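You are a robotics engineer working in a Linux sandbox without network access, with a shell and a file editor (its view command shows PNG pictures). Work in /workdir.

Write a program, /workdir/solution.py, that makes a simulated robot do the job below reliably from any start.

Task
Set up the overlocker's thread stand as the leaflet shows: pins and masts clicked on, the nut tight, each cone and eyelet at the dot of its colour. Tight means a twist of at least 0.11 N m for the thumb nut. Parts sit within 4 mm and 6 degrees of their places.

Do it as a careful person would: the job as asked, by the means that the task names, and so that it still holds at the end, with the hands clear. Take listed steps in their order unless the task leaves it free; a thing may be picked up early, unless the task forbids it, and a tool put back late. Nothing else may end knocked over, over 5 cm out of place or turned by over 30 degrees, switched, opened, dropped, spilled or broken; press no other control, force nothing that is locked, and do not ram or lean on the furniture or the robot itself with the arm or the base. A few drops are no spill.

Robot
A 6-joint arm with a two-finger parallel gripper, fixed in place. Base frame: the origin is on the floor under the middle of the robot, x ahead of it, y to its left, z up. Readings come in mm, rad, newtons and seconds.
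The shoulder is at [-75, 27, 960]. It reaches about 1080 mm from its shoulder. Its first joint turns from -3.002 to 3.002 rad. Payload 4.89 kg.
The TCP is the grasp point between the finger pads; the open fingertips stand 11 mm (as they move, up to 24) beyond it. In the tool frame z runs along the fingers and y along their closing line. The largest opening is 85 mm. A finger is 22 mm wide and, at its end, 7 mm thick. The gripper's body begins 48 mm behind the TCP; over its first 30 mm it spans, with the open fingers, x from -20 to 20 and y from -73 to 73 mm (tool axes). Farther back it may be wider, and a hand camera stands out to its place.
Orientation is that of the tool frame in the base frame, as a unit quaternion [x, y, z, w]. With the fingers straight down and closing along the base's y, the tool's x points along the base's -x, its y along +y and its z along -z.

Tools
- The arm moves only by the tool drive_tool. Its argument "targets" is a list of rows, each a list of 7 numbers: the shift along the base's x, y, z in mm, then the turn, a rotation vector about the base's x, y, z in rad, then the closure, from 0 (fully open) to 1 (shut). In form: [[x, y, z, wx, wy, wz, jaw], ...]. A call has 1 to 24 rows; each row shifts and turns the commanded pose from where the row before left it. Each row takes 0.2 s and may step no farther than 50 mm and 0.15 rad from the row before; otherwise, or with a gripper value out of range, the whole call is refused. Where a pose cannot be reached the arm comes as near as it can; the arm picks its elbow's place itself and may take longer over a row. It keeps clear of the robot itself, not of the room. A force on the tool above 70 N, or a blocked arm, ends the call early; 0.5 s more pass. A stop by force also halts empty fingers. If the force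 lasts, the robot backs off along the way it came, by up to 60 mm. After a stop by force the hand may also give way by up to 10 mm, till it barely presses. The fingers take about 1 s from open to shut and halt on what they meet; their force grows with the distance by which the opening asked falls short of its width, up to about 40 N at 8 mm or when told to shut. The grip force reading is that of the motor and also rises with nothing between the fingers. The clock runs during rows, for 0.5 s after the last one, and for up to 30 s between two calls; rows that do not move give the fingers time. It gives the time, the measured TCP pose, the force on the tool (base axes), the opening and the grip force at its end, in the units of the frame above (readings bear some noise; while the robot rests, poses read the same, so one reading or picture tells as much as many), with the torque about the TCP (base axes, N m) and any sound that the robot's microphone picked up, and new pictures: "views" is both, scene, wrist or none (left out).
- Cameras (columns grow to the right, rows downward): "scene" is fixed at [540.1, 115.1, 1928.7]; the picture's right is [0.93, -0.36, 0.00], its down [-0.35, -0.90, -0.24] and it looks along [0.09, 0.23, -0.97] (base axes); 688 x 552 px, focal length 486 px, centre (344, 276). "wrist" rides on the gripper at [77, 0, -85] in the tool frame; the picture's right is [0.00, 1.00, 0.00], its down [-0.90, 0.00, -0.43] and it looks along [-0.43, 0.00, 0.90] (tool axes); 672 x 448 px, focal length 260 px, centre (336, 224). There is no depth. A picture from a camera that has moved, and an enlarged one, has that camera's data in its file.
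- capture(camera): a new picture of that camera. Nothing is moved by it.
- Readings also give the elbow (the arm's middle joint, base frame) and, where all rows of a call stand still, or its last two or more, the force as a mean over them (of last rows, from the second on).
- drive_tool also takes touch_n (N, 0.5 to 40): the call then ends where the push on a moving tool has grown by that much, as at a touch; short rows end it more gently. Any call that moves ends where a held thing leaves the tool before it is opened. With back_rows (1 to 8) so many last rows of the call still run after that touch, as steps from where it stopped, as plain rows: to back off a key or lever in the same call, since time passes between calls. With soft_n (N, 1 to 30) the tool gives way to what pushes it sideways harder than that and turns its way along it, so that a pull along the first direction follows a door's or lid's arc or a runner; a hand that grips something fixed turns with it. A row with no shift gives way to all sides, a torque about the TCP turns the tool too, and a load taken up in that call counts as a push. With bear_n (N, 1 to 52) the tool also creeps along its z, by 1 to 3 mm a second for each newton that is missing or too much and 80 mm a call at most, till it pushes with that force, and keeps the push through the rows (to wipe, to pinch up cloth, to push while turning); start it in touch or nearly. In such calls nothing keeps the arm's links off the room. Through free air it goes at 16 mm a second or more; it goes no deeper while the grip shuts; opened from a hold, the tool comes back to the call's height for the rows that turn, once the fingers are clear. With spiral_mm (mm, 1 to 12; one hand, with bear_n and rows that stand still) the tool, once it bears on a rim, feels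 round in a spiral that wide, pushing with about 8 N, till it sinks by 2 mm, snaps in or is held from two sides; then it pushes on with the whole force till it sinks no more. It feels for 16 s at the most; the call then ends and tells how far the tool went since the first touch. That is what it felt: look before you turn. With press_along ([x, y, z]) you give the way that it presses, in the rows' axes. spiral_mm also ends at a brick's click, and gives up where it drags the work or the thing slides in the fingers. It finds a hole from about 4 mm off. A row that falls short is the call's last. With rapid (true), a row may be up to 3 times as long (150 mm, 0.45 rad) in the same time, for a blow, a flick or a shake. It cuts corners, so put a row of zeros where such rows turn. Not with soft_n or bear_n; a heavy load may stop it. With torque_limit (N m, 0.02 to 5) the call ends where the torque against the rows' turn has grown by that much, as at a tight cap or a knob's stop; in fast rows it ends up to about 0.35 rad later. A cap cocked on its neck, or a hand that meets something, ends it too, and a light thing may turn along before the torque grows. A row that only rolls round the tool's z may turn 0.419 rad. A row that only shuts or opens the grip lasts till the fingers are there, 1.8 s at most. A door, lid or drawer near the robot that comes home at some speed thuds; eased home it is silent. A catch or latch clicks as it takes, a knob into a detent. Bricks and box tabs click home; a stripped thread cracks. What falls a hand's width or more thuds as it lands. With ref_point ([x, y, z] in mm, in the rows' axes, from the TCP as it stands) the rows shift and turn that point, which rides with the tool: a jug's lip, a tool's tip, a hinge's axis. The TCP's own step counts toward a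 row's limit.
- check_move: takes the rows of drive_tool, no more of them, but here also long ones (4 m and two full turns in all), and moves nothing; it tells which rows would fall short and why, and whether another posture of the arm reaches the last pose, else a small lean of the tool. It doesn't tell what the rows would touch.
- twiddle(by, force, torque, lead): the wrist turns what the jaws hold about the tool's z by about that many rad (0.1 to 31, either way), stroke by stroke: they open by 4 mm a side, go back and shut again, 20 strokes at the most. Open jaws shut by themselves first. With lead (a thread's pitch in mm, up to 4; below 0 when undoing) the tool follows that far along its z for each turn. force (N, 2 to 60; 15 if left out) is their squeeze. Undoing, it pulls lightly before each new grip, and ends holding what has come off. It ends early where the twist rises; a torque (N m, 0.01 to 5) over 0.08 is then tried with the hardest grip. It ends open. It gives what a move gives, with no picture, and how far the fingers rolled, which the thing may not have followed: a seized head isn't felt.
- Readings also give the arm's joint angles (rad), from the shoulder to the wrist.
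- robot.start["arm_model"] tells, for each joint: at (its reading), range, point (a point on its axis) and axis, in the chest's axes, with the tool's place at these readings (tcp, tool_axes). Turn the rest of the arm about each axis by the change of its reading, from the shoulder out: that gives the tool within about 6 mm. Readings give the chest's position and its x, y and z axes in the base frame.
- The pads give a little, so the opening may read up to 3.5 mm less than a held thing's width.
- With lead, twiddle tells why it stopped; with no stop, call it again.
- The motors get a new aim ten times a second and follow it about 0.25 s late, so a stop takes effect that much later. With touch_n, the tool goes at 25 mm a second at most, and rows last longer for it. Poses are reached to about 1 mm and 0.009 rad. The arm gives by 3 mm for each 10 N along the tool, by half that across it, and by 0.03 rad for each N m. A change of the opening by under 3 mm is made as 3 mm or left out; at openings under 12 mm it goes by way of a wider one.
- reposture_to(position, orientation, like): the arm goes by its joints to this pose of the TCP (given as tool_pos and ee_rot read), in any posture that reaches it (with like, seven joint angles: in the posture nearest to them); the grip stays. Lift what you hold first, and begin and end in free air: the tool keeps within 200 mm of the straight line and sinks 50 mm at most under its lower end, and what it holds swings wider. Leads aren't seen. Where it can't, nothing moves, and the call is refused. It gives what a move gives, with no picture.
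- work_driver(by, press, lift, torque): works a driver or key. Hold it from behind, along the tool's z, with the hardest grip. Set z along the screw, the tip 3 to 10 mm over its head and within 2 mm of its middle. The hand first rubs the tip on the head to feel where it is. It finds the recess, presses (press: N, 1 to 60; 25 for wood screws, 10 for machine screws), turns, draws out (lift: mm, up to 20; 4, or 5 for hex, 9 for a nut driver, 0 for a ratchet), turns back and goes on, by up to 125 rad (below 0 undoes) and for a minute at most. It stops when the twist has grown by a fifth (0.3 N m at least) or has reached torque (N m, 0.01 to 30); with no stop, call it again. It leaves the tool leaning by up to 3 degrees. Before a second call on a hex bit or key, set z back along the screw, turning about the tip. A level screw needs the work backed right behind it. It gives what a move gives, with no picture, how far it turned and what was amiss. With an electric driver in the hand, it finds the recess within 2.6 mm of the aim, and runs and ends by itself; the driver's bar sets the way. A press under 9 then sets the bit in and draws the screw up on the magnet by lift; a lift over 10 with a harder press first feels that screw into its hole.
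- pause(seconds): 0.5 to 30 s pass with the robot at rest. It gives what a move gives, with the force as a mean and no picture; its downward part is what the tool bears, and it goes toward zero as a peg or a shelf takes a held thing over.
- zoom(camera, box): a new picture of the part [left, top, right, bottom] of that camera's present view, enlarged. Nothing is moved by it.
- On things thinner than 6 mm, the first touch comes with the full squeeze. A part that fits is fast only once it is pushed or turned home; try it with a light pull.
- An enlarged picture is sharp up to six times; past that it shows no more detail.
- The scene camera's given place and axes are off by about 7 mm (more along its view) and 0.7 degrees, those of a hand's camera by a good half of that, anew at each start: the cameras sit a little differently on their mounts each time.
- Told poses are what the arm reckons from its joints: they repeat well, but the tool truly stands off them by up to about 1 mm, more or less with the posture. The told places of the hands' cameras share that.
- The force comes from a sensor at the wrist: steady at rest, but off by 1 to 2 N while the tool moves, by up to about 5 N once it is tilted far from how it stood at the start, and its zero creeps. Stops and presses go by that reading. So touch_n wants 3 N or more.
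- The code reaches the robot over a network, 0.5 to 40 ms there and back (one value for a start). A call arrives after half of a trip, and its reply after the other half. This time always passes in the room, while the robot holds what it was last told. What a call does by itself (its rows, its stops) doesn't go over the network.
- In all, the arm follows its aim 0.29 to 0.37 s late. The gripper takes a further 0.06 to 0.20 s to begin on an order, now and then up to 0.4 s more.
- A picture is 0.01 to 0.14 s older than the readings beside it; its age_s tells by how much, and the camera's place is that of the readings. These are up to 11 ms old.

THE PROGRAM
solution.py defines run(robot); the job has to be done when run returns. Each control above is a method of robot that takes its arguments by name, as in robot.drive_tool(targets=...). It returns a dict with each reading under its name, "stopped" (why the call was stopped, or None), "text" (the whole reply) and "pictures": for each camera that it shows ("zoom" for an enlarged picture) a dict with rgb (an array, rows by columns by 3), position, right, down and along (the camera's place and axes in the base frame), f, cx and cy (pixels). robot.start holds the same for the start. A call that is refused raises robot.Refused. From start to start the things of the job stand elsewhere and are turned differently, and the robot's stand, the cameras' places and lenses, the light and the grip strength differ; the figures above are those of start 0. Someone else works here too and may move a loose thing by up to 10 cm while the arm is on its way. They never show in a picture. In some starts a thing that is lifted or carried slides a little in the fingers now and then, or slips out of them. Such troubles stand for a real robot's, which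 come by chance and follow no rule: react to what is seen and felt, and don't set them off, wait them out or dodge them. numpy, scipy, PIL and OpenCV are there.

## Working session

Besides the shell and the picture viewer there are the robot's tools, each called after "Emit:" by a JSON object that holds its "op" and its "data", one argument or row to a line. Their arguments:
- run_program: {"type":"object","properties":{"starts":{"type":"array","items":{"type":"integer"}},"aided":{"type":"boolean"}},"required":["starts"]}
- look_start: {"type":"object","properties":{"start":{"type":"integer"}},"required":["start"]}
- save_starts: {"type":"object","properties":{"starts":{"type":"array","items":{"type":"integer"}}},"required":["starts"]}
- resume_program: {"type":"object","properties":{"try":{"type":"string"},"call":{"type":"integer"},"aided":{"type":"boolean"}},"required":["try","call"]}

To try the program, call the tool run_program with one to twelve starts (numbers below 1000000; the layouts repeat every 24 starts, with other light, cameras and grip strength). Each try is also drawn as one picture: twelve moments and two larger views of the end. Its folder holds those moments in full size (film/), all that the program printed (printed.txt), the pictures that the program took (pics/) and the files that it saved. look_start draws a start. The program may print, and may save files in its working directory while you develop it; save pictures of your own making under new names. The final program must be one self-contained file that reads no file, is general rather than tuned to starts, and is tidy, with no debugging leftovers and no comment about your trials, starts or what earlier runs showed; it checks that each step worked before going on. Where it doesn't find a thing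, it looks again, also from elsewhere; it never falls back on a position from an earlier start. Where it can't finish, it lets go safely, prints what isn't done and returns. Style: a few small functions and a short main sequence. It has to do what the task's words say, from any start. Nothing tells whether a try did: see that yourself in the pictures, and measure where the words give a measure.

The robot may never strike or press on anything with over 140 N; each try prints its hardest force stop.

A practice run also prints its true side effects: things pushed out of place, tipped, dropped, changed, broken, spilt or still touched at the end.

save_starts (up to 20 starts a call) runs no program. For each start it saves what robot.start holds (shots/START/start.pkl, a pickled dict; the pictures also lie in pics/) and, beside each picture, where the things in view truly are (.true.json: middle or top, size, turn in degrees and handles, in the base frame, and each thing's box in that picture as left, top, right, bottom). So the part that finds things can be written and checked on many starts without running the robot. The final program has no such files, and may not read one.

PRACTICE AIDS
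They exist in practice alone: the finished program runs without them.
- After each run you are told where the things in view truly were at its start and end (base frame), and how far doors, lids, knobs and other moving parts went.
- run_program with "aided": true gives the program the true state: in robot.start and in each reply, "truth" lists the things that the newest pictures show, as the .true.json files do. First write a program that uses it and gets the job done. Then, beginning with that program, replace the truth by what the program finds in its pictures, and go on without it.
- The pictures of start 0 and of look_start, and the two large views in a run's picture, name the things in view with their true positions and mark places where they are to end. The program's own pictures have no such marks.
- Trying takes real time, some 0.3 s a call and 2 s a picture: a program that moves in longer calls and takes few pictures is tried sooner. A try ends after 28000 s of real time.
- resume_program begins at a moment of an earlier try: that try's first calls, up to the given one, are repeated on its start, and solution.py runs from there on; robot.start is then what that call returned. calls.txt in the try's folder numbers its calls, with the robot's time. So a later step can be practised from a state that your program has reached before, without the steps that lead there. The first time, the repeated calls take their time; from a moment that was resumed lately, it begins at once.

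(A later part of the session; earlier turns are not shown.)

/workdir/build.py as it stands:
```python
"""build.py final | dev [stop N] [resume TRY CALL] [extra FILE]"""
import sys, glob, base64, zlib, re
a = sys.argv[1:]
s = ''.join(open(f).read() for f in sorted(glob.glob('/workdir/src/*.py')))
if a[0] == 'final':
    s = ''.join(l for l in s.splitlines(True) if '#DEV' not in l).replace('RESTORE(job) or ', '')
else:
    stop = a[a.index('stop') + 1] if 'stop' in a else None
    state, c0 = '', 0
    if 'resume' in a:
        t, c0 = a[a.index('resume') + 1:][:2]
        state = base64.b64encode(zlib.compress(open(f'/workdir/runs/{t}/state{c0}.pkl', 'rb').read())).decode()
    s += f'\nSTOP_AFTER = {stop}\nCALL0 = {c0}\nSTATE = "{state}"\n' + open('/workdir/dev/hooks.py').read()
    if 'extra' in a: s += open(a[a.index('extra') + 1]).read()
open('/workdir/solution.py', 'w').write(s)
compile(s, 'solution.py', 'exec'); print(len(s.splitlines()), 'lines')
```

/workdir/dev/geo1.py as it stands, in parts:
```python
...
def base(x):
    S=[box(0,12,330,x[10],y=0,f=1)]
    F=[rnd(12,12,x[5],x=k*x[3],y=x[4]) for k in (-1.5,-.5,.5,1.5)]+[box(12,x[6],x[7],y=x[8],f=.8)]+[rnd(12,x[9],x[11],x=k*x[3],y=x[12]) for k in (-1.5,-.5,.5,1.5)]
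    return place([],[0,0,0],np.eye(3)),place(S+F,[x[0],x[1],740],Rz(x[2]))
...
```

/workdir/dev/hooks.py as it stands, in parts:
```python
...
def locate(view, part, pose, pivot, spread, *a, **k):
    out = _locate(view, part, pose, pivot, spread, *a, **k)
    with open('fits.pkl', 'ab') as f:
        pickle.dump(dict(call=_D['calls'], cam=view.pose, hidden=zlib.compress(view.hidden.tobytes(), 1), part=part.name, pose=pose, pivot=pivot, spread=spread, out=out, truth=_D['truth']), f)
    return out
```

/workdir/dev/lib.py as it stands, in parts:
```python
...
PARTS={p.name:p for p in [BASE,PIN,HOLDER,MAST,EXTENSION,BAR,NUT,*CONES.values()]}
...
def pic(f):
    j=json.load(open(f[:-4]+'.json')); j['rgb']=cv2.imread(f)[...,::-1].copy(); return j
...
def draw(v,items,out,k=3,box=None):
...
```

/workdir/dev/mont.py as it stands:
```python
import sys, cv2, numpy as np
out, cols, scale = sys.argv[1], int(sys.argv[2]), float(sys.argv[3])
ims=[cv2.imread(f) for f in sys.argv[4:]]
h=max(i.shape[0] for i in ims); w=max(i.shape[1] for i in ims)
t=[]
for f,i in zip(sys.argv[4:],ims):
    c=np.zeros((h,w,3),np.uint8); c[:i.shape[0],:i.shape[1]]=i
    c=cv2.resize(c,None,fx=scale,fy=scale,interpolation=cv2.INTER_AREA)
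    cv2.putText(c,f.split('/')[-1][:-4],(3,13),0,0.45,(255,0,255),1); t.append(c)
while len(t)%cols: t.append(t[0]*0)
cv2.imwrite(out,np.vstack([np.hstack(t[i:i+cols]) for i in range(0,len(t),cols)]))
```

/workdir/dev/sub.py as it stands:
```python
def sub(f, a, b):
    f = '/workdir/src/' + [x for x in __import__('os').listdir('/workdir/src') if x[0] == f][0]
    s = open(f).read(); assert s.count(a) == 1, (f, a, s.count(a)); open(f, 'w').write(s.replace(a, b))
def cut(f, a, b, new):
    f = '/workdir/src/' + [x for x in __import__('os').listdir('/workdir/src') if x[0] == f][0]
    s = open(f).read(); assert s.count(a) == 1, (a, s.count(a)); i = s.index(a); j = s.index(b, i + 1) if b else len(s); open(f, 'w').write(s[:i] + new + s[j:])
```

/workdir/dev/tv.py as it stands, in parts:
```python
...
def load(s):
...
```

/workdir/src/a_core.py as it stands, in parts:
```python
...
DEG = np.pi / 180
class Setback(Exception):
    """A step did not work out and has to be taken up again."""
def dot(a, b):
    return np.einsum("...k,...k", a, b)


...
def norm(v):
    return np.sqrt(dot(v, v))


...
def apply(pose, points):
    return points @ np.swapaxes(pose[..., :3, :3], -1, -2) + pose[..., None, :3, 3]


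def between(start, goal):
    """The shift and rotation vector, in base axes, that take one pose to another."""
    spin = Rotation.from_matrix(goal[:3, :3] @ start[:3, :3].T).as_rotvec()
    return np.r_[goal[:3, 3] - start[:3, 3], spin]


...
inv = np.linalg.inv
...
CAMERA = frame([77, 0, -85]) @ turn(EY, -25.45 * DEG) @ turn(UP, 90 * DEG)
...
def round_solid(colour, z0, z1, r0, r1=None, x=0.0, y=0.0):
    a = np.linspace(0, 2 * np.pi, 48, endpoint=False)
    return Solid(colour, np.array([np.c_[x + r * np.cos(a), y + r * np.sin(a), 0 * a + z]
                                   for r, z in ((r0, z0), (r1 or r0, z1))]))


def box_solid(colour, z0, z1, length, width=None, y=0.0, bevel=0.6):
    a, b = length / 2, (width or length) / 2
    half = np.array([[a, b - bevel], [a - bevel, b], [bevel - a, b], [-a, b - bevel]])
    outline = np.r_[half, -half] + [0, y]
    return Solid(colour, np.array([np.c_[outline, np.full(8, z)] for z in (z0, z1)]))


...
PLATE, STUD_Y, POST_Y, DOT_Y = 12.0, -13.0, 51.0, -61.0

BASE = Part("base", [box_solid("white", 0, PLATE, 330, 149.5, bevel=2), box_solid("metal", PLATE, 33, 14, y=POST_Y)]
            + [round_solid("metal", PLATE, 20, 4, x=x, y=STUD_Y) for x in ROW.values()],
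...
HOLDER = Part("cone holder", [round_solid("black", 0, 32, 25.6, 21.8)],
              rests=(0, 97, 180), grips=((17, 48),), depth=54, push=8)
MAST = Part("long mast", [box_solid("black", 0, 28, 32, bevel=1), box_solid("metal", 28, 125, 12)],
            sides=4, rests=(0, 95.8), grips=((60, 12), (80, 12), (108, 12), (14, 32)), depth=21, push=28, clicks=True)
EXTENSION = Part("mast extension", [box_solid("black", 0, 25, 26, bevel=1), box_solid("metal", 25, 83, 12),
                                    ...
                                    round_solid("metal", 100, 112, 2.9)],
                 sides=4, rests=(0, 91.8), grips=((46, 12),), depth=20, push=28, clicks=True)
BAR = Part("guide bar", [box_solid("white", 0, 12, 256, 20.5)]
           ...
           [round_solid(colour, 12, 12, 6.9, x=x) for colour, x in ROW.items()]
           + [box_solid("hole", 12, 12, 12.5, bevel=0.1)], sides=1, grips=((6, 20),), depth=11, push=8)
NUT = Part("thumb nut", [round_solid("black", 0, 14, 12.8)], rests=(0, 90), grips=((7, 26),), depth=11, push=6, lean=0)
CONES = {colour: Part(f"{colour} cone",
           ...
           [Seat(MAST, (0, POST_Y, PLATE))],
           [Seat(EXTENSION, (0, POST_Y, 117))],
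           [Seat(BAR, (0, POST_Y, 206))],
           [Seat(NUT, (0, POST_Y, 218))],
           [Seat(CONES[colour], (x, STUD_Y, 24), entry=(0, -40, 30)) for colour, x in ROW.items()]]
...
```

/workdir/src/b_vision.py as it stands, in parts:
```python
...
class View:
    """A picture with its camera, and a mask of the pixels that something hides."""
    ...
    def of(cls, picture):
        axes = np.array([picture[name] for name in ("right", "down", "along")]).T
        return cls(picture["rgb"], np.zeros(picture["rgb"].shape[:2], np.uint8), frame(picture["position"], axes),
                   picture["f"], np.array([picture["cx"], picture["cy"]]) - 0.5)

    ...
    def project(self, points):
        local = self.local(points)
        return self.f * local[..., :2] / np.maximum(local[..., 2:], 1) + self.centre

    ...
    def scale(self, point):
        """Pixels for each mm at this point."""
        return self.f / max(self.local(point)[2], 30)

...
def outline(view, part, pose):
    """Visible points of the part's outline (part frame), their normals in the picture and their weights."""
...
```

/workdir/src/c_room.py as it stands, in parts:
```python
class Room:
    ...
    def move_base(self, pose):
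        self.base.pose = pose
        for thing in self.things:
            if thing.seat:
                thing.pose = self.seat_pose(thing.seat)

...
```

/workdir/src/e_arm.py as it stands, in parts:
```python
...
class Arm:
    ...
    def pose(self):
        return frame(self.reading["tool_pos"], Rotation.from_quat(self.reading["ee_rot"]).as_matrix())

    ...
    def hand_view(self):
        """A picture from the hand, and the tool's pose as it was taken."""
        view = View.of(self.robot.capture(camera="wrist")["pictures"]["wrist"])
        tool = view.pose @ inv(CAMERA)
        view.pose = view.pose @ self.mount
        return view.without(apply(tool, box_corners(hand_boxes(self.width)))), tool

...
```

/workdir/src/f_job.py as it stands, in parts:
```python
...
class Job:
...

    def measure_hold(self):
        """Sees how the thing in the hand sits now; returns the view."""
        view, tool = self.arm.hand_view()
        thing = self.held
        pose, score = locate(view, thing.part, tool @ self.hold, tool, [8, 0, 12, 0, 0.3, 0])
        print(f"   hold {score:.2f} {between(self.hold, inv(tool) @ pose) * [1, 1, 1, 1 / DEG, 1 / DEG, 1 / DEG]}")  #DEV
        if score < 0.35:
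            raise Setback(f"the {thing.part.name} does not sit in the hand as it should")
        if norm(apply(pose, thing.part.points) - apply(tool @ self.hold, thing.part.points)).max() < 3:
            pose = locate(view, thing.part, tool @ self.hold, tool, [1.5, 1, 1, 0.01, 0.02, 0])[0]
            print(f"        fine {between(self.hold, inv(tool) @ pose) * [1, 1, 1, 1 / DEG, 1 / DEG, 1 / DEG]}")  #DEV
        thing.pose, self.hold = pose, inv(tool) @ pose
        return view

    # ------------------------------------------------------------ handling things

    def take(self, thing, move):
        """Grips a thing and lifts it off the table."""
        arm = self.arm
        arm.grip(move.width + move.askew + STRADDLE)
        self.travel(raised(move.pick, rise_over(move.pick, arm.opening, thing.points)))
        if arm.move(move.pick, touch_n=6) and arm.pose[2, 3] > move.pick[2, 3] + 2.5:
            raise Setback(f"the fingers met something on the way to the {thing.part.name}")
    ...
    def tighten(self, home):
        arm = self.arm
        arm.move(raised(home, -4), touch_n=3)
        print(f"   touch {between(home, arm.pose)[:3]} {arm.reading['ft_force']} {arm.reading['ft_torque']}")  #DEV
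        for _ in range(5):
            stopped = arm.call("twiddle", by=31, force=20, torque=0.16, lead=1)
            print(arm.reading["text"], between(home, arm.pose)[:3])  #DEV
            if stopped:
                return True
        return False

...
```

Emit:
{"op": "resume_program", "data": {
  "try": "014_start0",
  "call": 218,
  "aided": true
}}

```text
start 0: the program ran to its end; ended at 886 s after 233 calls; force stops 0; side effects: none; picture: runs/015_start0/film.png
truly, at the start (base frame, mm): thread stand base middle [568.0, 531.0, 756.0], turned -134.0 degrees; cone holder middle [748.0, 224.0, 756.0], turned 35.0 degrees; thread cone middle [366.0, 761.0, 795.0], turned 20.0 degrees; cone holder middle [963.0, 339.0, 756.0], turned 159.0 degrees; thread cone middle [440.0, 621.0, 795.0], turned 67.0 degrees; cone holder middle [760.0, 49.0, 756.0], turned 125.0 degrees; thread cone middle [512.0, 722.0, 795.0], turned -62.0 degrees; cone holder middle [840.0, 436.0, 756.0], turned -170.0 degrees; thread cone middle [259.0, 732.0, 795.0], turned 147.0 degrees; thread guide bar middle [610.0, 200.0, 746.0], turned -42.0 degrees; long mast middle [1049.0, 206.0, 752.0], turned -146.0 degrees; mast extension middle [815.0, 139.0, 796.0], turned -14.0 degrees; spool pin middle [185.0, 657.0, 748.0], turned -75.0 degrees; spool pin middle [303.0, 612.0, 748.0], turned 159.0 degrees; spool pin middle [275.0, 541.0, 749.0], turned -144.0 degrees; spool pin middle [314.0, 472.0, 748.0], turned -144.0 degrees
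truly, at the end (base frame, mm): thread stand base middle [570.0, 526.0, 756.0], turned -134.0 degrees; cone holder middle [534.0, 507.0, 780.0], turned 68.0 degrees; thread cone middle [366.0, 761.0, 795.0], turned 20.0 degrees; cone holder middle [480.0, 451.0, 780.0], turned 176.0 degrees; thread cone middle [440.0, 621.0, 795.0], turned 67.0 degrees; cone holder middle [588.0, 564.0, 780.0], turned 157.0 degrees; thread cone middle [512.0, 722.0, 795.0], turned -62.0 degrees; cone holder middle [642.0, 620.0, 780.0], turned -153.0 degrees; thread cone middle [259.0, 732.0, 795.0], turned 147.0 degrees; thread guide bar middle [610.0, 200.0, 746.0], turned -42.0 degrees; long mast middle [657.0, 360.0, 802.0], turned -70.0 degrees; mast extension middle [815.0, 139.0, 796.0], turned -14.0 degrees; thumb nut middle [1027.0, 272.0, 748.0], turned 65.0 degrees
]
        fine [ 1.02  0.02  0.57  0.02  0.45 -0.  ]
   base 0.98 [-0.23  0.24  0.01]
   touch [ 0.53  0.48 14.92] [0.0, 1.0, -0.6] [-0.12, -0.07, 0.0]
      bear [607.8, 492.7, 840.0] [-1.3, -0.4, 2.1] [-0.13, -0.06, 0.02] stopped in row 6: it sank and bears again, or is held from two sides; the commanded pose is now the measured one
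   pressed [-1.37 -1.62 -5.18] [-2.0, -0.9, 1.1] snap
   ! 384 drive_tool None pop
   hold 0.87 [-4.56  0.   -0.98 -0.   -3.78 -0.  ]
   base 0.98 [ 0.29 -0.29  0.06]
   touch [-0.09  0.38 16.94] [-0.1, 1.0, 1.5] [-0.17, -0.01, 0.03]
      bear [611.3, 495.0, 846.2] [-1.7, -1.8, 3.0] [-0.09, 0.0, 0.05] stopped in row 6: it sank and bears again, or is held from two sides; the commanded pose is now the measured one
   pressed [ 0.71 -0.02  1.94] [-1.5, -1.6, 1.9] 
Trying again: the long mast did not go home.
   down [-0.33  0.35 -3.76]
@call 405 clock 803.7 real 655 cpu 14
   examine long mast 0.84 [656.46 360.55 802.92] moved [-1.61 -1.59  0.  ] | true long mast [-0.46 -0.55 -0.92] yaw -70.0 tilt 0 z [740.0, 865.0]
   plan long mast cost 6 w 12 askew 0.0 up 1 lean 0->0 q [ 0.35  0.66  1.51  2.18  1.57 -0.03] -> [ 0.55  0.73  1.37  2.09  1.57 -0.26]
   grip 11.8 slip [ 0.04 -0.05  0.03] [-0.23 -0.04 -0.07] force [-0.5, 0.8, 0.6]
   hold 0.90 [-0.81 -0.    4.29 -0.   -3.32  0.  ]
   base 0.98 [ 0.3   0.25 -0.01]
   touch [ 0.46  0.16 15.02] [0.8, 1.8, -1.2] [0.06, -0.11, -0.03]
      bear [610.1, 494.4, 844.9] [-5.6, -2.4, 25.3] [-0.14, 0.11, -0.09] None
   pressed [ 0.26 -0.04 -0.08] [-2.2, 0.0, 5.5] 
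   hold 0.91 [-1.51 -0.   -0.59  0.   -2.53  0.  ]
   base 0.98 [-0.16 -0.03  0.03]
   touch [ 1.07  0.54 16.04] [0.1, 1.2, -0.7] [-0.07, -0.03, 0.02]
      bear [608.7, 493.1, 840.5] [-2.5, 0.3, 1.1] [-0.12, -0.14, 0.0] stopped in row 6: it sank and bears again, or is held from two sides; the commanded pose is now the measured one
   pressed [-2.53 -3.06 -3.76] [-5.0, -1.2, 2.4] snap
   ! 428 drive_tool None pop
   hold 0.89 [-4.67  0.   -0.04 -0.   -3.15  0.  ]
   base 0.98 [ 0.35 -0.18  0.13]
   touch [-0.44 -0.18 17.08] [-0.3, 1.0, 0.1] [-0.18, -0.03, 0.03]
      bear [611.6, 496.3, 846.3] [-0.9, 0.2, 2.9] [-0.12, -0.01, 0.03] stopped in row 6: it sank and bears again, or is held from two sides; the commanded pose is now the measured one
   pressed [-0.44  0.12  1.78] [-1.3, -1.7, -0.8] 
Trying again: the long mast did not go home.
   down [ 0.19  0.1  -3.82]
@call 451 clock 886.1 real 778 cpu 18
end calls 451 real 778 cpu 18
```

```bash
cd /workdir && head -62 runs/015_start0/printed.txt | cut -c1-210; python3 dev/mont.py /tmp/m.png 3 0.7 $(ls runs/015_start0/pics/*wrist.png | tail -16 | head -9)
```

```text
@call 218 clock 467.1 real 247 cpu 1
   examine cone holder 0.88 [747.76 224.54 756.42] moved [-1.13 -3.6   0.  ] | true cone holder [ 0.24 -0.54 -0.42] yaw 35.0 tilt 0 z [740.0, 772.0]
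   plan cone holder cost 0 w 48 askew 0.0 up 1 lean 0->0 q [0.13 0.81 1.45 2.26 1.57 0.13] -> [0.63 0.72 1.54 2.26 1.57 0.09]
   grip 50.7 slip [-0.36 -0.14  0.21] [ 0.   -0.11  0.  ] force [-0.1, 0.4, 0.0]
   hold 0.83 [-0.86  0.    1.46 -0.    0.44 -0.  ]
        fine [-0.9   0.03  1.44  0.04  0.02 -0.  ]
   base 0.98 [-0.7   1.32  0.33]
   touch [ 0.01 -0.04 -1.44] [0.8, -0.3, 1.5] [-0.08, -0.04, 0.04]
   base 0.98 [ 0.19 -0.67 -0.24]
   seated cone holder 0.89 [-0.52  0.12  0.  ] | true cone holder [-0.26 -0.23 -0.42] yaw 67.0 tilt 0 z [764.0, 796.0]
@call 237 clock 500.1 real 273 cpu 1
   examine cone holder 0.90 [963.16 338.7  756.42] moved [ 0.05 -1.75  0.  ] | true cone holder [-0.16  0.3  -0.42] yaw 159.0 tilt 0 z [740.0, 772.0]
   plan cone holder cost 6 w 48 askew 0.0 up 1 lean 15->15 q [ 0.22  1.33  0.46  2.05  1.56 -0.04] -> [0.62 0.55 1.99 2.8  1.59 0.07]
   grip 50.0 slip [-0.13 -0.33  0.18] [-0.    0.05 -0.05] force [-0.5, -0.3, 0.6]
   hold 0.91 [-0.65 -0.    1.68 -0.   -0.13  0.  ]
        fine [-0.54  0.21  1.57 -0.03  0.01  0.  ]
   base 0.97 [-0.62  1.32  0.35]
   touch [ 0.18  0.06 -1.08] [-0.2, 0.2, 0.1] [0.0, -0.06, 0.0]
   base 0.98 [-0.15 -0.86 -0.35]
   seated cone holder 0.91 [ 0.33 -0.46  0.  ] | true cone holder [ 0.32 -0.22 -0.42] yaw 176.0 tilt 0 z [764.0, 796.0]
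@call 255 clock 533.2 real 301 cpu 2
   examine long mast 0.78 [1047.52  206.56  752.85] moved [-0.49 -0.32  0.  ] | true long mast [ 1.48 -0.56 -0.85] yaw -146.0 tilt 96 z [730.0, 774.0]
   plan long mast cost 280 w 12 askew 0.0 up 1 lean 36->60 q [-0.01  1.35  0.58  2.46  1.22 -0.52] -> [0.02 1.14 0.78 1.01 0.96 0.41]
   grip 11.8 slip [ 0.1   0.22 -0.5 ] [-0.05 -0.1  -0.08] force [-1.0, 0.5, 0.0]
   down [ 0.02 -0.65  0.23]
@call 269 clock 571.8 real 331 cpu 3
   examine long mast 0.79 [698.63 297.36 802.92] moved [-0.32  0.7   0.  ] | true long mast [-0.63 -0.36 -0.92] yaw -40.0 tilt 0 z [740.0, 865.0]
   plan long mast cost 7 w 12 askew 0.0 up 1 lean 0->0 q [ 0.24  0.68  1.49  2.17  1.57 -0.65] -> [ 0.56  0.73  1.36  2.09  1.57 -0.25]
   grip 11.8 slip [0.37 0.64 0.03] [-0.1  -0.05  0.26] force [0.0, 0.3, 0.4]
   hold 0.90 [-1.86 -0.    4.74  0.   -1.29 -0.  ]
   base 0.98 [ 0.47 -1.29 -0.06]
   touch [ 0.27 -0.15 15.46] [1.3, 1.7, 0.3] [-0.2, 0.09, -0.01]
      bear [604.9, 496.0, 841.0] [-0.8, -0.8, 20.9] [-0.14, 0.12, -0.01] None
   pressed [ 0.07 -0.15 -4.54] [0.0, 0.0, 4.8] snap
   ! 285 drive_tool None pop
   hold 0.87 [-2.01  0.    1.27 -0.   -2.45 -0.  ]
   base 0.98 [-0.27 -2.17 -0.21]
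   touch [-0.06 -0.43 15.28] [0.6, 0.5, 1.1] [-0.09, -0.02, 0.0]
      bear [605.9, 494.8, 840.6] [-3.0, -2.4, 2.0] [-0.11, -0.11, -0.03] stopped in row 6: it sank and bears again, or is held from two sides; the commanded pose is now the measured one
   pressed [ 0.04 -0.53 -6.22] [-4.2, -1.5, 1.5] snap
   ! 292 drive_tool None pop
   hold 0.88 [-2.73  0.   -0.66 -0.   -2.99 -0.  ]
   base 0.98 [ 1.86 -2.11  0.37]
   touch [-0.2  -1.02 15.4 ] [0.3, 1.0, 1.5] [-0.18, 0.05, 0.02]
      bear [610.0, 494.5, 841.7] [-0.6, -0.3, 4.8] [-0.08, 0.14, 0.03] stopped in row 6: it sank and bears again, or is held from two sides; the commanded pose is now the measured one
   pressed [ 0.6  -0.32 -4.3 ] [-1.1, -2.1, 1.5] 
Trying again: the long mast did not go home.
   down [ 0.62  0.01 -5.5 ]
@call 314 clock 646.0 real 440 cpu 6
   examine long mast 0.87 [656.67 360.24 802.92] moved [-0.96 -1.77  0.  ] | true long mast [-0.67 -0.24 -0.92] yaw -70.0 tilt 0 z [740.0, 865.0]
   plan long mast cost 6 w 12 askew 0.0 up 1 lean 0->0 q [ 0.35  0.66  1.51  2.18  1.57 -0.02] -> [ 0.55  0.73  1.37  2.09  1.57 -0.26]
   grip 11.8 slip [ 0.13 -0.34  0.73] [-0.07 -0.25  0.03] force [0.4, 0.5, 0.4]
   hold 0.90 [-1.5   0.    4.68  0.   -3.05 -0.  ]
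   base 0.98 [ 0.08 -0.08 -0.06]
   touch [ 0.3  -0.08 16.68] [0.3, 0.4, 1.1] [-0.09, 0.01, 0.0]
      bear [609.4, 494.4, 862.6] [-1.5, -1.1, 27.9] [-0.18, 0.24, 0.0] None
   pressed [ 0.7   0.42 16.48] [1.3, 0.8, 6.5] 
   hold 0.93 [ 1.43  0.   -0.19  0.    0.13 -0.  ]
        fine [ 1.39 -0.07 -0.08  0.05  0.19  0.  ]
   base 0.98 [-0.11  0.06  0.02]
   touch [ 0.25  0.18 16.41] [0.3, 0.6, 1.1] [-0.1, 0.04, 0.0]
      bear [609.4, 495.4, 849.6] [0.2, -0.4, 1.4] [0.06, -0.01, 0.05] stopped in row 6: it sank and bears again, or is held from two sides; the commanded pose is now the measured one
```

View /tmp/m.png

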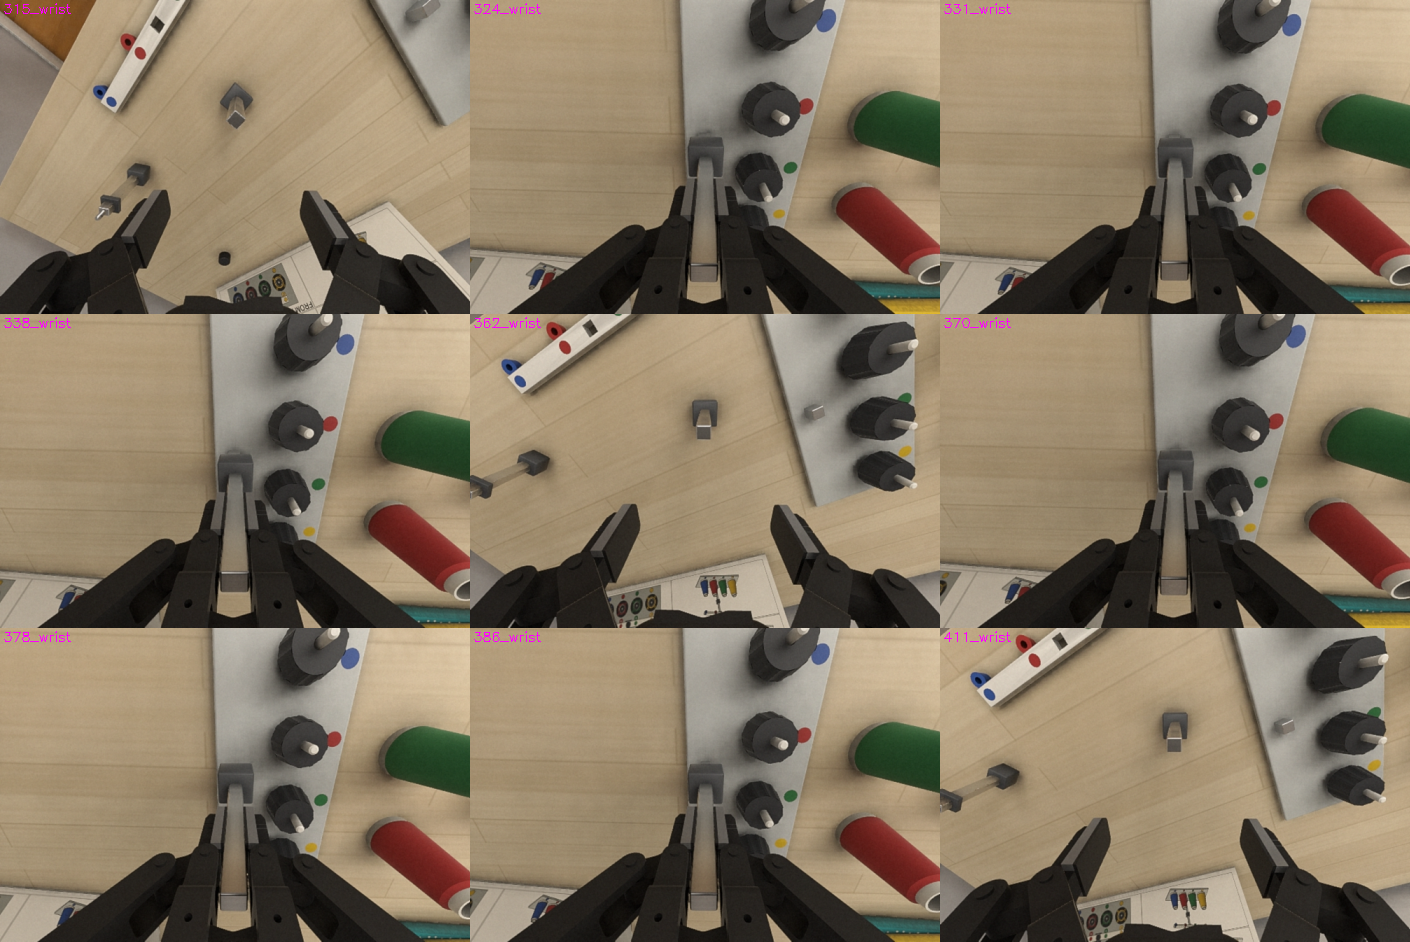

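```bash
cd /workdir && cat >> dev/lib.py <<'EOF'
import zlib
def fits(run):
    out=[]
    ps=[(f,json.load(open(f[:-4]+'.json'))) for f in sorted(glob.glob(f'runs/{run}/pics/*wrist.png'))]
    with open(f'runs/{run}/fits.pkl','rb') as f:
        while True:
            try: d=pickle.load(f)
            except EOFError: break
            out.append(d)
    calls=sorted({d['call'] for d in out})
    res=[]; k=0; last=None
    for d in out:
        if d['call']!=last:
            k0=k
            while k<len(ps) and (norm(np.array(ps[k][1]['position'])-d['cam'][:3,3])>8 or norm(np.array(ps[k][1]['along'])-d['cam'][:3,2])>.02): k+=1
            if k==len(ps): k=k0; continue
            cur=k; k+=1; last=d['call']
        v=View.of(pic(ps[cur][0])); d['tool']=v.pose@inv(CAMERA); v.pose=d['cam']; v.hidden=np.frombuffer(zlib.decompress(d['hidden']),np.uint8).reshape(448,672).copy()
        d['view']=v; d['file']=ps[cur][0]; d['part']=PARTS[d['part']]; res.append(d)
    return res
EOF
cat > /tmp/t.py <<'EOF'
exec(open('/workdir/dev/lib.py').read())
F=fits('015_start0')
for d in F[:22]: print(d['call'],d['file'][-13:],d['part'].name,d['spread'])
m=[d for d in F if d['part'] is MAST]
h=[d for d in F if d['part'] is HOLDER]
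for n,d in enumerate([m[0],m[1],m[2],h[1]]):
    draw(d['view'],[(d['part'],d['pose']),(d['part'],d['out'][0])],f'/tmp/o{n}.png',k=4,box=True)
EOF
python3 /tmp/t.py; python3 dev/mont.py /tmp/m.png 4 0.75 /tmp/o[0-3].png
```

```text
220 260_wrist.png cone holder [4, 4, 0, 0, 0, 0.0]
228 269_wrist.png cone holder [8, 0, 12, 0, 0.3, 0]
228 269_wrist.png cone holder [1.5, 1, 1, 0.01, 0.02, 0]
228 269_wrist.png base [5, 5, 0, 0, 0, 0.03]
237 278_wrist.png base [5, 5, 0, 0, 0, 0.03]
237 278_wrist.png cone holder [5, 5, 0, 0, 0, 0]
239 281_wrist.png cone holder [4, 4, 0, 0, 0, 0.0]
247 289_wrist.png cone holder [8, 0, 12, 0, 0.3, 0]
247 289_wrist.png cone holder [1.5, 1, 1, 0.01, 0.02, 0]
247 289_wrist.png base [5, 5, 0, 0, 0, 0.03]
255 298_wrist.png base [5, 5, 0, 0, 0, 0.03]
255 298_wrist.png cone holder [5, 5, 0, 0, 0, 0]
258 301_wrist.png long mast [4, 4, 0, 0, 0, 0.1]
271 315_wrist.png long mast [4, 4, 0, 0, 0, 0.1]
279 324_wrist.png long mast [8, 0, 12, 0, 0.3, 0]
279 324_wrist.png base [5, 5, 0, 0, 0, 0.03]
286 331_wrist.png long mast [8, 0, 12, 0, 0.3, 0]
286 331_wrist.png base [5, 5, 0, 0, 0, 0.03]
293 338_wrist.png long mast [8, 0, 12, 0, 0.3, 0]
293 338_wrist.png base [5, 5, 0, 0, 0, 0.03]
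316 362_wrist.png long mast [4, 4, 0, 0, 0, 0.1]
324 370_wrist.png long mast [8, 0, 12, 0, 0.3, 0]
```

View /tmp/m.png

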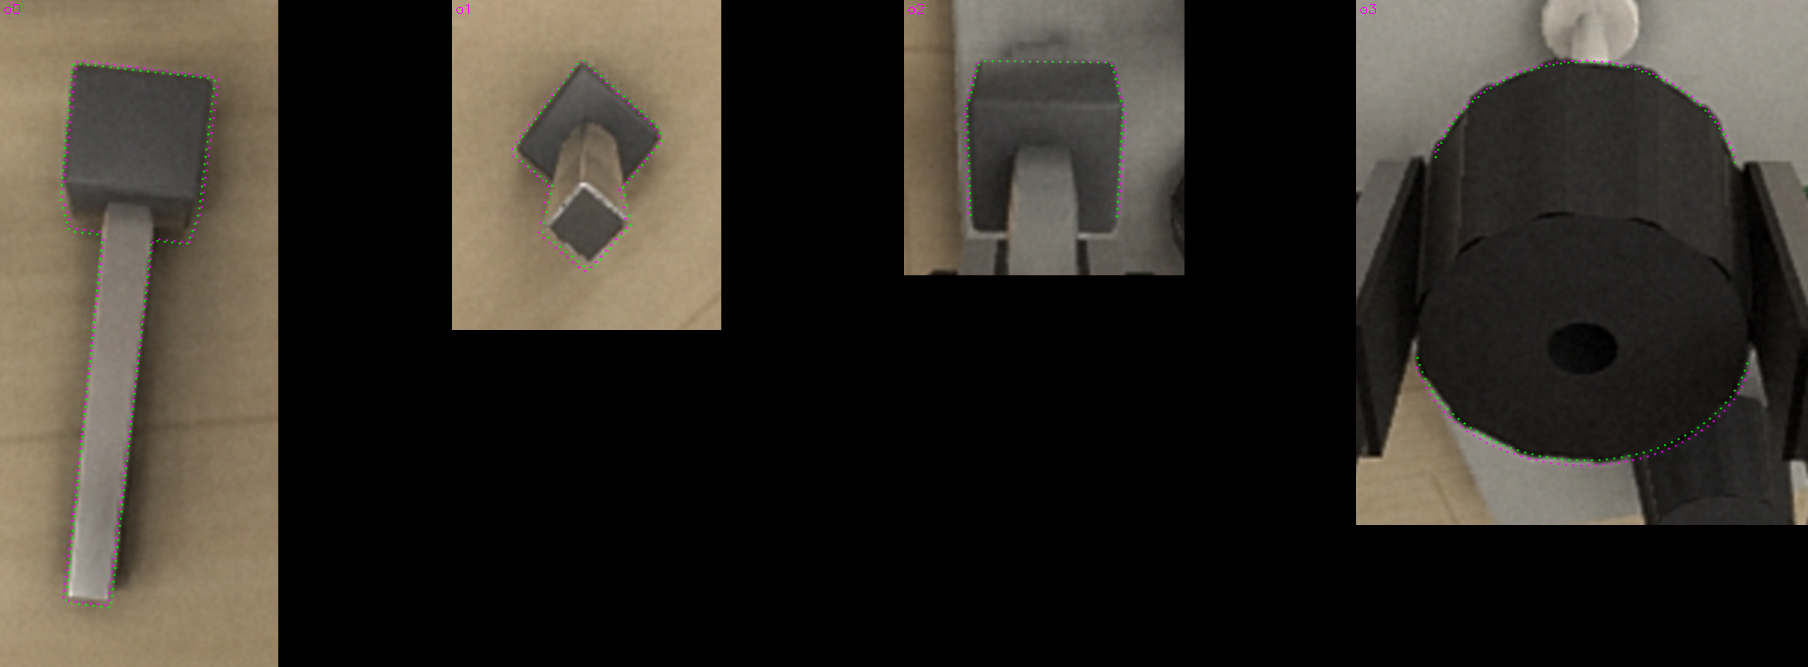

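```bash
cd /workdir && python3 - <<'EOF'
exec(open('/workdir/dev/sub.py').read())
cut('f', '    def measure_hold(', '    # ------------------------------------------------------------ handling', '''    def measure_hold(self):
        """Sees whether the thing in the hand has slid, and if so how it sits now; returns the view."""
        view, tool = self.arm.hand_view()
        thing = self.held
        expected = tool @ self.hold
        pose, score = locate(view, thing.part, expected, tool, [8, 0, 12, 0, 0.3, 0])
        points, normals, _ = outline(view, thing.part, pose)
        shifts = dot(view.project(apply(pose, points)) - view.project(apply(expected, points)), normals)
        slide = np.sqrt(np.mean(shifts ** 2)) / view.scale(apply(pose, points).mean(0)) if len(points) else 0
        print(f"   hold {score:.2f} slide {slide:.2f} {between(self.hold, inv(tool) @ pose) * [1, 1, 1, 1 / DEG, 1 / DEG, 1 / DEG]}")  #DEV
        if score < 0.35:
            raise Setback(f"the {thing.part.name} does not sit in the hand as it should")
        if slide > 1.0:
            self.hold = inv(tool) @ pose
        thing.pose = tool @ self.hold
        return view

''')
sub('a', 'box_solid("metal", PLATE, 33, 14', 'box_solid("metal", PLATE, 32, 14')
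sub('a', 'depth=21, push=28', 'depth=20, push=28')
sub('a', 'grips=((17, 48),)', 'grips=((17, 50),)')
EOF
python3 build.py dev resume 015_start0 269 stop 4
```

```text
1456 lines
```

Emit:
{"op": "resume_program", "data": {
  "try": "015_start0",
  "call": 269,
  "aided": true
}}

```text
start 0: the program ran to its end; ended at 716 s after 71 calls; force stops 0; side effects: none; picture: runs/016_start0/film.png
truly, at the start (base frame, mm): thread stand base middle [568.0, 531.0, 756.0], turned -134.0 degrees; cone holder middle [748.0, 224.0, 756.0], turned 35.0 degrees; thread cone middle [366.0, 761.0, 795.0], turned 20.0 degrees; cone holder middle [963.0, 339.0, 756.0], turned 159.0 degrees; thread cone middle [440.0, 621.0, 795.0], turned 67.0 degrees; cone holder middle [760.0, 49.0, 756.0], turned 125.0 degrees; thread cone middle [512.0, 722.0, 795.0], turned -62.0 degrees; cone holder middle [840.0, 436.0, 756.0], turned -170.0 degrees; thread cone middle [259.0, 732.0, 795.0], turned 147.0 degrees; thread guide bar middle [610.0, 200.0, 746.0], turned -42.0 degrees; long mast middle [1049.0, 206.0, 752.0], turned -146.0 degrees; mast extension middle [815.0, 139.0, 796.0], turned -14.0 degrees; spool pin middle [185.0, 657.0, 748.0], turned -75.0 degrees; spool pin middle [303.0, 612.0, 748.0], turned 159.0 degrees; spool pin middle [275.0, 541.0, 749.0], turned -144.0 degrees; spool pin middle [314.0, 472.0, 748.0], turned -144.0 degrees
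truly, at the end (base frame, mm): thread stand base middle [568.0, 531.0, 756.0], turned -134.0 degrees; cone holder middle [531.0, 512.0, 780.0], turned 67.0 degrees; thread cone middle [366.0, 761.0, 795.0], turned 20.0 degrees; cone holder middle [477.0, 456.0, 780.0], turned 176.0 degrees; thread cone middle [440.0, 621.0, 795.0], turned 67.0 degrees; cone holder middle [585.0, 567.0, 780.0], turned 157.0 degrees; thread cone middle [512.0, 722.0, 795.0], turned -62.0 degrees; cone holder middle [639.0, 623.0, 780.0], turned -154.0 degrees; thread cone middle [259.0, 732.0, 795.0], turned 147.0 degrees; thread guide bar middle [599.0, 500.0, 950.0], turned -134.0 degrees; long mast middle [604.0, 495.0, 815.0], turned -44.0 degrees; mast extension middle [604.0, 495.0, 911.0], turned 45.0 degrees; thumb nut middle [741.0, 192.0, 748.0], turned 50.0 degrees; leaflet middle [1083.0, 470.0, 873.0], turned -50.0 degrees
91 slide 0.45 [-2.03 -0.    4.41  0.   -1.74  0.  ]
   base 0.98 [ 0.52 -1.47 -0.1 ]
   touch [0.06 0.2  1.2 ] [-0.6, 0.2, 1.3] [-0.02, -0.06, -0.01]
      bear [604.4, 495.7, 841.2] [-5.9, -3.4, 26.6] [-0.2, 0.24, -0.04] None
   pressed [-0.04  0.2  -0.1 ] [-1.9, -1.2, 8.7] snap
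   base 0.98 [ 0.3  -0.11  0.08]
   seated long mast 0.79 [0.16 0.45 0.  ] | true long mast [-0.54 -0.18  0.08] yaw -44.0 tilt 0 z [752.0, 877.0]
@call 289 clock 609.5 real 134 cpu 1
   examine mast extension 0.89 [815.9  138.91 796.42] moved [-0.25 -1.93  0.  ] | true mast extension [-0.9   0.09 -0.42] yaw -14.0 tilt 0 z [740.0, 852.0]
   plan mast extension cost 82 w 12 askew 0.0 up 1 lean 50->50 q [0.08 0.91 1.75 3.51 1.8  0.2 ] -> [ 0.46  0.6   1.94  3.38  1.31 -0.23]
   grip 11.8 slip [ 0.63 -0.23 -0.29] [-0.08  0.13 -0.  ] force [-0.2, 0.6, 0.9]
   hold 0.93 slide 0.38 [ 0.09 -0.    1.59 -0.    1.38  0.  ]
   base 0.98 [ 0.06 -1.33 -0.56]
   touch [ 0.14  0.91 19.2 ] [-1.0, 0.7, -0.1] [0.05, -0.19, -0.1]
      bear [600.0, 490.6, 906.4] [1.8, 6.5, 15.7] [0.08, -0.1, -0.06] None
   pressed [ 0.04  1.31 -2.1 ] [-1.8, 3.7, 4.8] snap
   base 0.98 [-0.99  1.22  0.47]
   seated mast extension 0.81 [ 0.   -0.33  0.  ] | true mast extension [ 0.45 -0.02 -2.42] yaw 45.0 tilt 0 z [855.0, 967.0]
@call 309 clock 651.7 real 180 cpu 2
   examine guide bar 0.97 [614.51 206.03 746.42] moved [-3.31 -2.98  0.  ] | true thread guide bar [-4.51 -6.03 -0.42] yaw -42.0 tilt 0 z [740.0, 752.0]
   plan guide bar cost 41 w 20 askew 0.0 up 1 lean 0->0 q [ 0.13  0.58  1.89  2.47  1.57 -2.28] -> [ 0.56  0.61  1.21  1.81  1.57 -0.25]
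   grip 21.8 slip [0.09 0.07 0.53] [ 0.03 -0.25  0.28] force [0.3, 0.6, 1.0]
   hold 0.86 slide 0.33 [ 1.05  0.   -0.71 -0.    0.5   0.  ]
   base 0.98 [0.69 0.59 0.04]
   touch [-0.05  0.29 -2.  ] [0.2, 0.0, 0.9] [-0.07, 0.03, 0.02]
   base 0.98 [-0.05 -0.41 -0.02]
   seated guide bar 0.92 [-0.12  0.25  0.  ] | true thread guide bar [-5.2   4.79 -2.42] yaw -134.0 tilt 0 z [944.0, 956.0]
@call 327 clock 686.0 real 207 cpu 4
   examine thumb nut 0.96 [1026.8   273.08  747.42] moved [-0.78 -2.12  0.  ] | true thumb nut [ 0.2  -1.08  0.58] yaw 65.0 tilt 0 z [740.0, 756.0]
   plan thumb nut cost 235 w 26 askew 0.0 up 1 lean 25->25 q [ 0.13  1.4   0.4   2.23  1.51 -0.12] -> [0.1  0.74 1.82 2.99 1.61 0.09]
   grip 25.5 slip [ 0.14 -0.23  0.24] [-0.14  0.3  -0.2 ] force [-0.3, 0.3, -0.1]
   down [ 0.16 -0.32 -0.2 ]
@call 340 clock 716.4 real 225 cpu 4
end calls 340 real 225 cpu 4
```

```bash
cd /workdir && python3 - <<'EOF'
exec(open('/workdir/dev/sub.py').read())
sub('a', "(0, POST_Y, 117)", "(0, POST_Y, 115)")
sub('a', "(0, POST_Y, 206)", "(0, POST_Y, 204)")
sub('a', "(0, POST_Y, 218)", "(0, POST_Y, 216)")
sub('a', 'sides=4, rests=(0, 91.8), grips=((46, 12),), depth=20', 'sides=4, rests=(0, 91.8), grips=((46, 12),), depth=22')
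sub('a', 'round_solid("black", 0, 14, 12.8)], rests=(0, 90), grips=((7, 26),)', 'round_solid("black", 0, 16, 12.8)], rests=(0, 90), grips=((9, 26),)')
sub('a', 'grips=((6, 20),)', 'grips=((6, 22),)')
sub('f', """            print(arm.reading["text"], between(home, arm.pose)[:3])  #DEV
            if stopped:""", """            print({k: v for k, v in arm.reading.items() if k not in ("text", "truth", "pictures", "chest axes", "chest position", "elbow", "ee_rot")}, between(home, arm.pose)[:3])  #DEV
            if stopped:""")
EOF
cat >> dev/hooks.py <<'EOF'
_restore = RESTORE
def RESTORE(job):
    ok = _restore(job)
    if ok: job.room.move_base(job.room.base.pose)
    return ok
EOF
python3 build.py dev resume 016_start0 340 stop 1
```

```text
1461 lines
```

Emit:
{"op": "resume_program", "data": {
  "try": "016_start0",
  "call": 340,
  "aided": true
}}

```text
start 0: the program ran to its end; ended at 910 s after 22 calls; force stops 0; side effects: none; picture: runs/017_start0/film.png
truly, at the start (base frame, mm): thread stand base middle [568.0, 531.0, 756.0], turned -134.0 degrees; cone holder middle [748.0, 224.0, 756.0], turned 35.0 degrees; thread cone middle [366.0, 761.0, 795.0], turned 20.0 degrees; cone holder middle [963.0, 339.0, 756.0], turned 159.0 degrees; thread cone middle [440.0, 621.0, 795.0], turned 67.0 degrees; cone holder middle [760.0, 49.0, 756.0], turned 125.0 degrees; thread cone middle [512.0, 722.0, 795.0], turned -62.0 degrees; cone holder middle [840.0, 436.0, 756.0], turned -170.0 degrees; thread cone middle [259.0, 732.0, 795.0], turned 147.0 degrees; thread guide bar middle [610.0, 200.0, 746.0], turned -42.0 degrees; long mast middle [1049.0, 206.0, 752.0], turned -146.0 degrees; mast extension middle [815.0, 139.0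, 796.0], turned -14.0 degrees; spool pin middle [185.0, 657.0, 748.0], turned -75.0 degrees; spool pin middle [303.0, 612.0, 748.0], turned 159.0 degrees; spool pin middle [275.0, 541.0, 749.0], turned -144.0 degrees; spool pin middle [314.0, 472.0, 748.0], turned -144.0 degrees
truly, at the end (base frame, mm): thread stand base middle [568.0, 531.0, 756.0], turned -134.0 degrees; cone holder middle [531.0, 512.0, 780.0], turned 67.0 degrees; thread cone middle [366.0, 761.0, 795.0], turned 20.0 degrees; cone holder middle [477.0, 456.0, 780.0], turned 176.0 degrees; thread cone middle [440.0, 621.0, 795.0], turned 67.0 degrees; cone holder middle [585.0, 567.0, 780.0], turned 157.0 degrees; thread cone middle [512.0, 722.0, 795.0], turned -62.0 degrees; cone holder middle [639.0, 623.0, 780.0], turned -154.0 degrees; thread cone middle [259.0, 732.0, 795.0], turned 147.0 degrees; thread guide bar middle [599.0, 500.0, 950.0], turned -132.0 degrees; spool pin middle [477.0, 456.0, 785.0], turned -132.0 degrees; spool pin middle [531.0, 512.0, 785.0], turned -163.0 degrees; spool pin middle [586.0, 568.0, 785.0], turned 2.0 degrees; spool pin middle [640.0, 624.0, 785.0], turned -57.0 degrees; thumb nut middle [604.0, 495.0, 964.0], turned 93.0 degrees
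@call 340 clock 716.4 real 102 cpu 0
   examine thumb nut 0.96 [740.9  191.95 748.42] moved [-0.24  0.15  0.  ] | true thumb nut [ 0.1   0.05 -0.42] yaw 50.0 tilt 0 z [740.0, 756.0]
   plan thumb nut cost 7 w 26 askew 0.0 up 1 lean 0->0 q [0.08 0.77 1.51 2.28 1.57 0.08] -> [ 0.56  0.6   1.19  1.79  1.57 -0.25]
   grip 25.5 slip [0.2  0.25 0.36] [-0.11  0.11 -0.11] force [0.1, 0.2, 0.5]
   hold 0.88 slide 0.79 [-2.83 -0.    4.44 -0.   -0.68  0.  ]
   base 0.98 [ 0.09  0.58 -0.  ]
   touch [ 0.07 -0.13  6.1 ] [-2.2, -2.5, 0.8] [-0.19, -0.04, -0.01]
{'stopped': None, 'clock': 804.8, 'tool_pos': [604.1, 494.8, 985.6], 'ft_force': [-0.4, 0.5, 0.5], 'mean force': [-0.37, 0.64, 0.58], 'ft_torque': [-0.11, -0.04, 0.0], 'gripper_width': 38.9, 'gripper_force': 0.1, 'joint angles': [0.552, 0.6, 0.0, 1.182, 1.78, 1.562, 2.704], 'fingers rolled': 18.675, 'strokes': 7} [-0.33 -1.13  3.2 ]
{'stopped': None, 'clock': 869.7, 'tool_pos': [604.4, 495.2, 984.5], 'ft_force': [-0.1, 0.8, 0.0], 'mean force': [-0.4, 0.5, -0.05], 'ft_torque': [-0.13, -0.01, 0.03], 'gripper_width': 38.9, 'gripper_force': 0.0, 'joint angles': [0.553, 0.599, 0.0, 1.19, 1.792, 1.566, 2.697], 'fingers rolled': 15.708, 'strokes': 6} [-0.03 -0.73  2.1 ]
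   ! 357 twiddle it has come off its thread and is still held None
{'stopped': 'it has come off its thread and is still held', 'clock': 902.6, 'tool_pos': [604.2, 495.1, 984.1], 'ft_force': [0.0, 0.6, -0.1], 'ft_torque': [-0.11, -0.03, 0.0], 'gripper_width': 25.5, 'gripper_force': 39.9, 'joint angles': [0.557, 0.597, 0.0, 1.194, 1.799, 1.573, -0.052], 'fingers rolled': 3.491, 'strokes': 4} [-0.23 -0.83  1.7 ]
   base 0.98 [-0.15 -0.54 -0.02]
   seated thumb nut 0.92 [ 0.27 -0.13  0.  ] | true thread guide bar [ -5.13   4.76 -14.42] yaw -132.0 tilt 0 z [944.0, 956.0]
@call 362 clock 910.2 real 429 cpu 2
end calls 362 real 429 cpu 2
```

```bash
cd /workdir && tail -16 runs/017_start0/calls.txt; ls runs/017_start0/film; python3 dev/mont.py /tmp/m.png 2 1 $(ls runs/017_start0/pics/*wrist.png | tail -2)
cat > dev/x1.py <<'EOF'

def run(robot):
    def show(r): print(r['text'].split('chest position')[0].replace('\n', ' | '), r['text'].split('chest axes')[1][55:])
    show(robot.start)
    show(robot.twiddle(by=6, force=20, torque=0.16, lead=1))
EOF
python3 build.py dev extra dev/x1.py
```

```text
347 728.5 s drive_tool
348 732.6 s drive_tool
349 733.7 s drive_tool
350 733.8 s capture
351 734.9 s drive_tool
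352 736.0 s drive_tool
353 737.1 s drive_tool
354 738.4 s drive_tool
355 804.8 s twiddle
356 869.7 s twiddle
357 902.6 s twiddle
358 904.0 s drive_tool
359 905.8 s drive_tool
360 907.9 s drive_tool
361 910.2 s drive_tool
362 910.2 s capture
00_570s.png
01_600s.png
02_600s.png
03_631s.png
04_666s.png
05_666s.png
06_703s.png
07_703s.png
08_805s.png
09_870s.png
10_870s.png
11_910s.png
1466 lines
```

View /tmp/m.png

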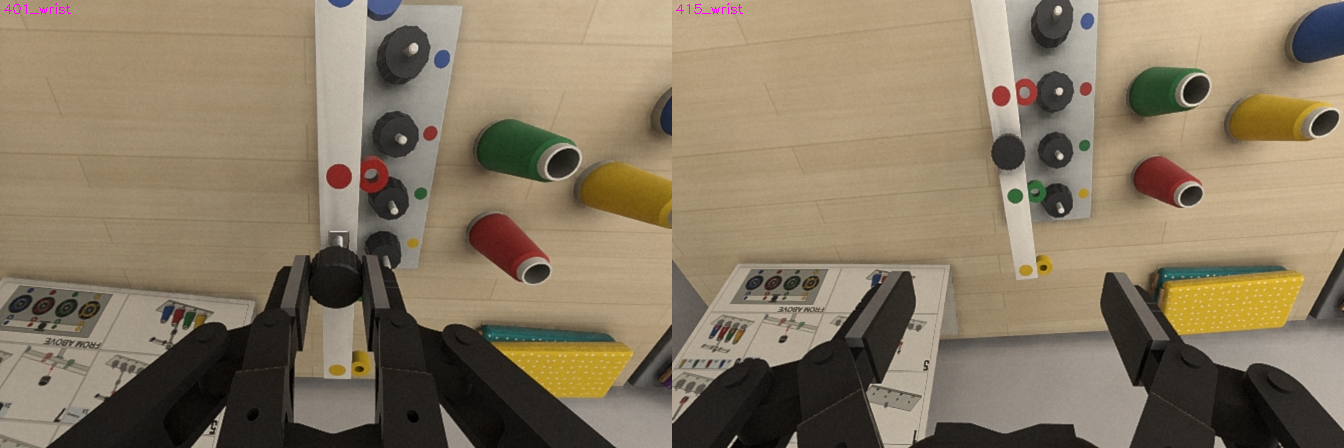

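Emit:
{"op": "resume_program", "data": {
  "try": "017_start0",
  "call": 356,
  "aided": true
}}

```text
start 0: the program ran to its end; ended at 903 s after 1 calls; force stops 0; side effects: stand nut is still touched; picture: runs/018_start0/film.png
truly, at the start (base frame, mm): thread stand base middle [568.0, 531.0, 756.0], turned -134.0 degrees; cone holder middle [748.0, 224.0, 756.0], turned 35.0 degrees; thread cone middle [366.0, 761.0, 795.0], turned 20.0 degrees; cone holder middle [963.0, 339.0, 756.0], turned 159.0 degrees; thread cone middle [440.0, 621.0, 795.0], turned 67.0 degrees; cone holder middle [760.0, 49.0, 756.0], turned 125.0 degrees; thread cone middle [512.0, 722.0, 795.0], turned -62.0 degrees; cone holder middle [840.0, 436.0, 756.0], turned -170.0 degrees; thread cone middle [259.0, 732.0, 795.0], turned 147.0 degrees; thread guide bar middle [610.0, 200.0, 746.0], turned -42.0 degrees; long mast middle [1049.0, 206.0, 752.0], turned -146.0 degrees; mast extension middle [815.0, 139.0, 796.0], turned -14.0 degrees; spool pin middle [185.0, 657.0, 748.0], turned -75.0 degrees; spool pin middle [303.0, 612.0, 748.0], turned 159.0 degrees; spool pin middle [275.0, 541.0, 749.0], turned -144.0 degrees; spool pin middle [314.0, 472.0, 748.0], turned -144.0 degrees
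truly, at the end (base frame, mm): thread stand base middle [568.0, 531.0, 756.0], turned -134.0 degrees; cone holder middle [531.0, 512.0, 780.0], turned 67.0 degrees; thread cone middle [366.0, 761.0, 795.0], turned 20.0 degrees; cone holder middle [477.0, 456.0, 780.0], turned 176.0 degrees; thread cone middle [440.0, 621.0, 795.0], turned 67.0 degrees; cone holder middle [585.0, 567.0, 780.0], turned 157.0 degrees; thread cone middle [512.0, 722.0, 795.0], turned -62.0 degrees; cone holder middle [639.0, 623.0, 780.0], turned -154.0 degrees; thread cone middle [259.0, 732.0, 795.0], turned 147.0 degrees; thread guide bar middle [599.0, 500.0, 950.0], turned -131.0 degrees; long mast middle [604.0, 495.0, 815.0], turned -44.0 degrees; mast extension middle [604.0, 495.0, 911.0], turned 48.0 degrees; spool pin middle [477.0, 456.0, 785.0], turned -132.0 degrees; spool pin middle [531.0, 512.0, 785.0], turned -163.0 degrees; spool pin middle [586.0, 568.0, 785.0], turned 2.0 degrees; spool pin middle [640.0, 624.0, 785.0], turned -57.0 degrees
clock: 869.7 | tool_pos: [604.4, 495.2, 984.4] | ee_rot: [0.878, 0.479, 0.002, -0.003] | ft_force: [-0.1, 0.8, 0.0] | mean force: [-0.4, 0.5, -0.05] | ft_torque: [-0.13, -0.01, 0.03] | gripper_width: 38.9 | gripper_force: 0.0 | joint angles: [0.553, 0.599, 0.0, 1.19, 1.792, 1.566, 2.697] | elbow: [259.9, 131.9, 1311.0] |  ingers rolled: 15.708
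strokes: 6
clock: 902.6 | tool_pos: [604.2, 495.2, 983.9] | ee_rot: [-0.304, 0.953, -0.001, 0.004] | ft_force: [-0.2, 0.9, 0.0] | ft_torque: [-0.16, -0.03, -0.01] | gripper_width: 25.5 | gripper_force: 39.4 | joint angles: [0.557, 0.599, 0.0, 1.194, 1.798, 1.573, -0.061] | elbow: [259.9, 131.9, 1311.0] |  ingers rolled: 3.456
strokes: 4
stopped: it has come off its thread and is still held
```

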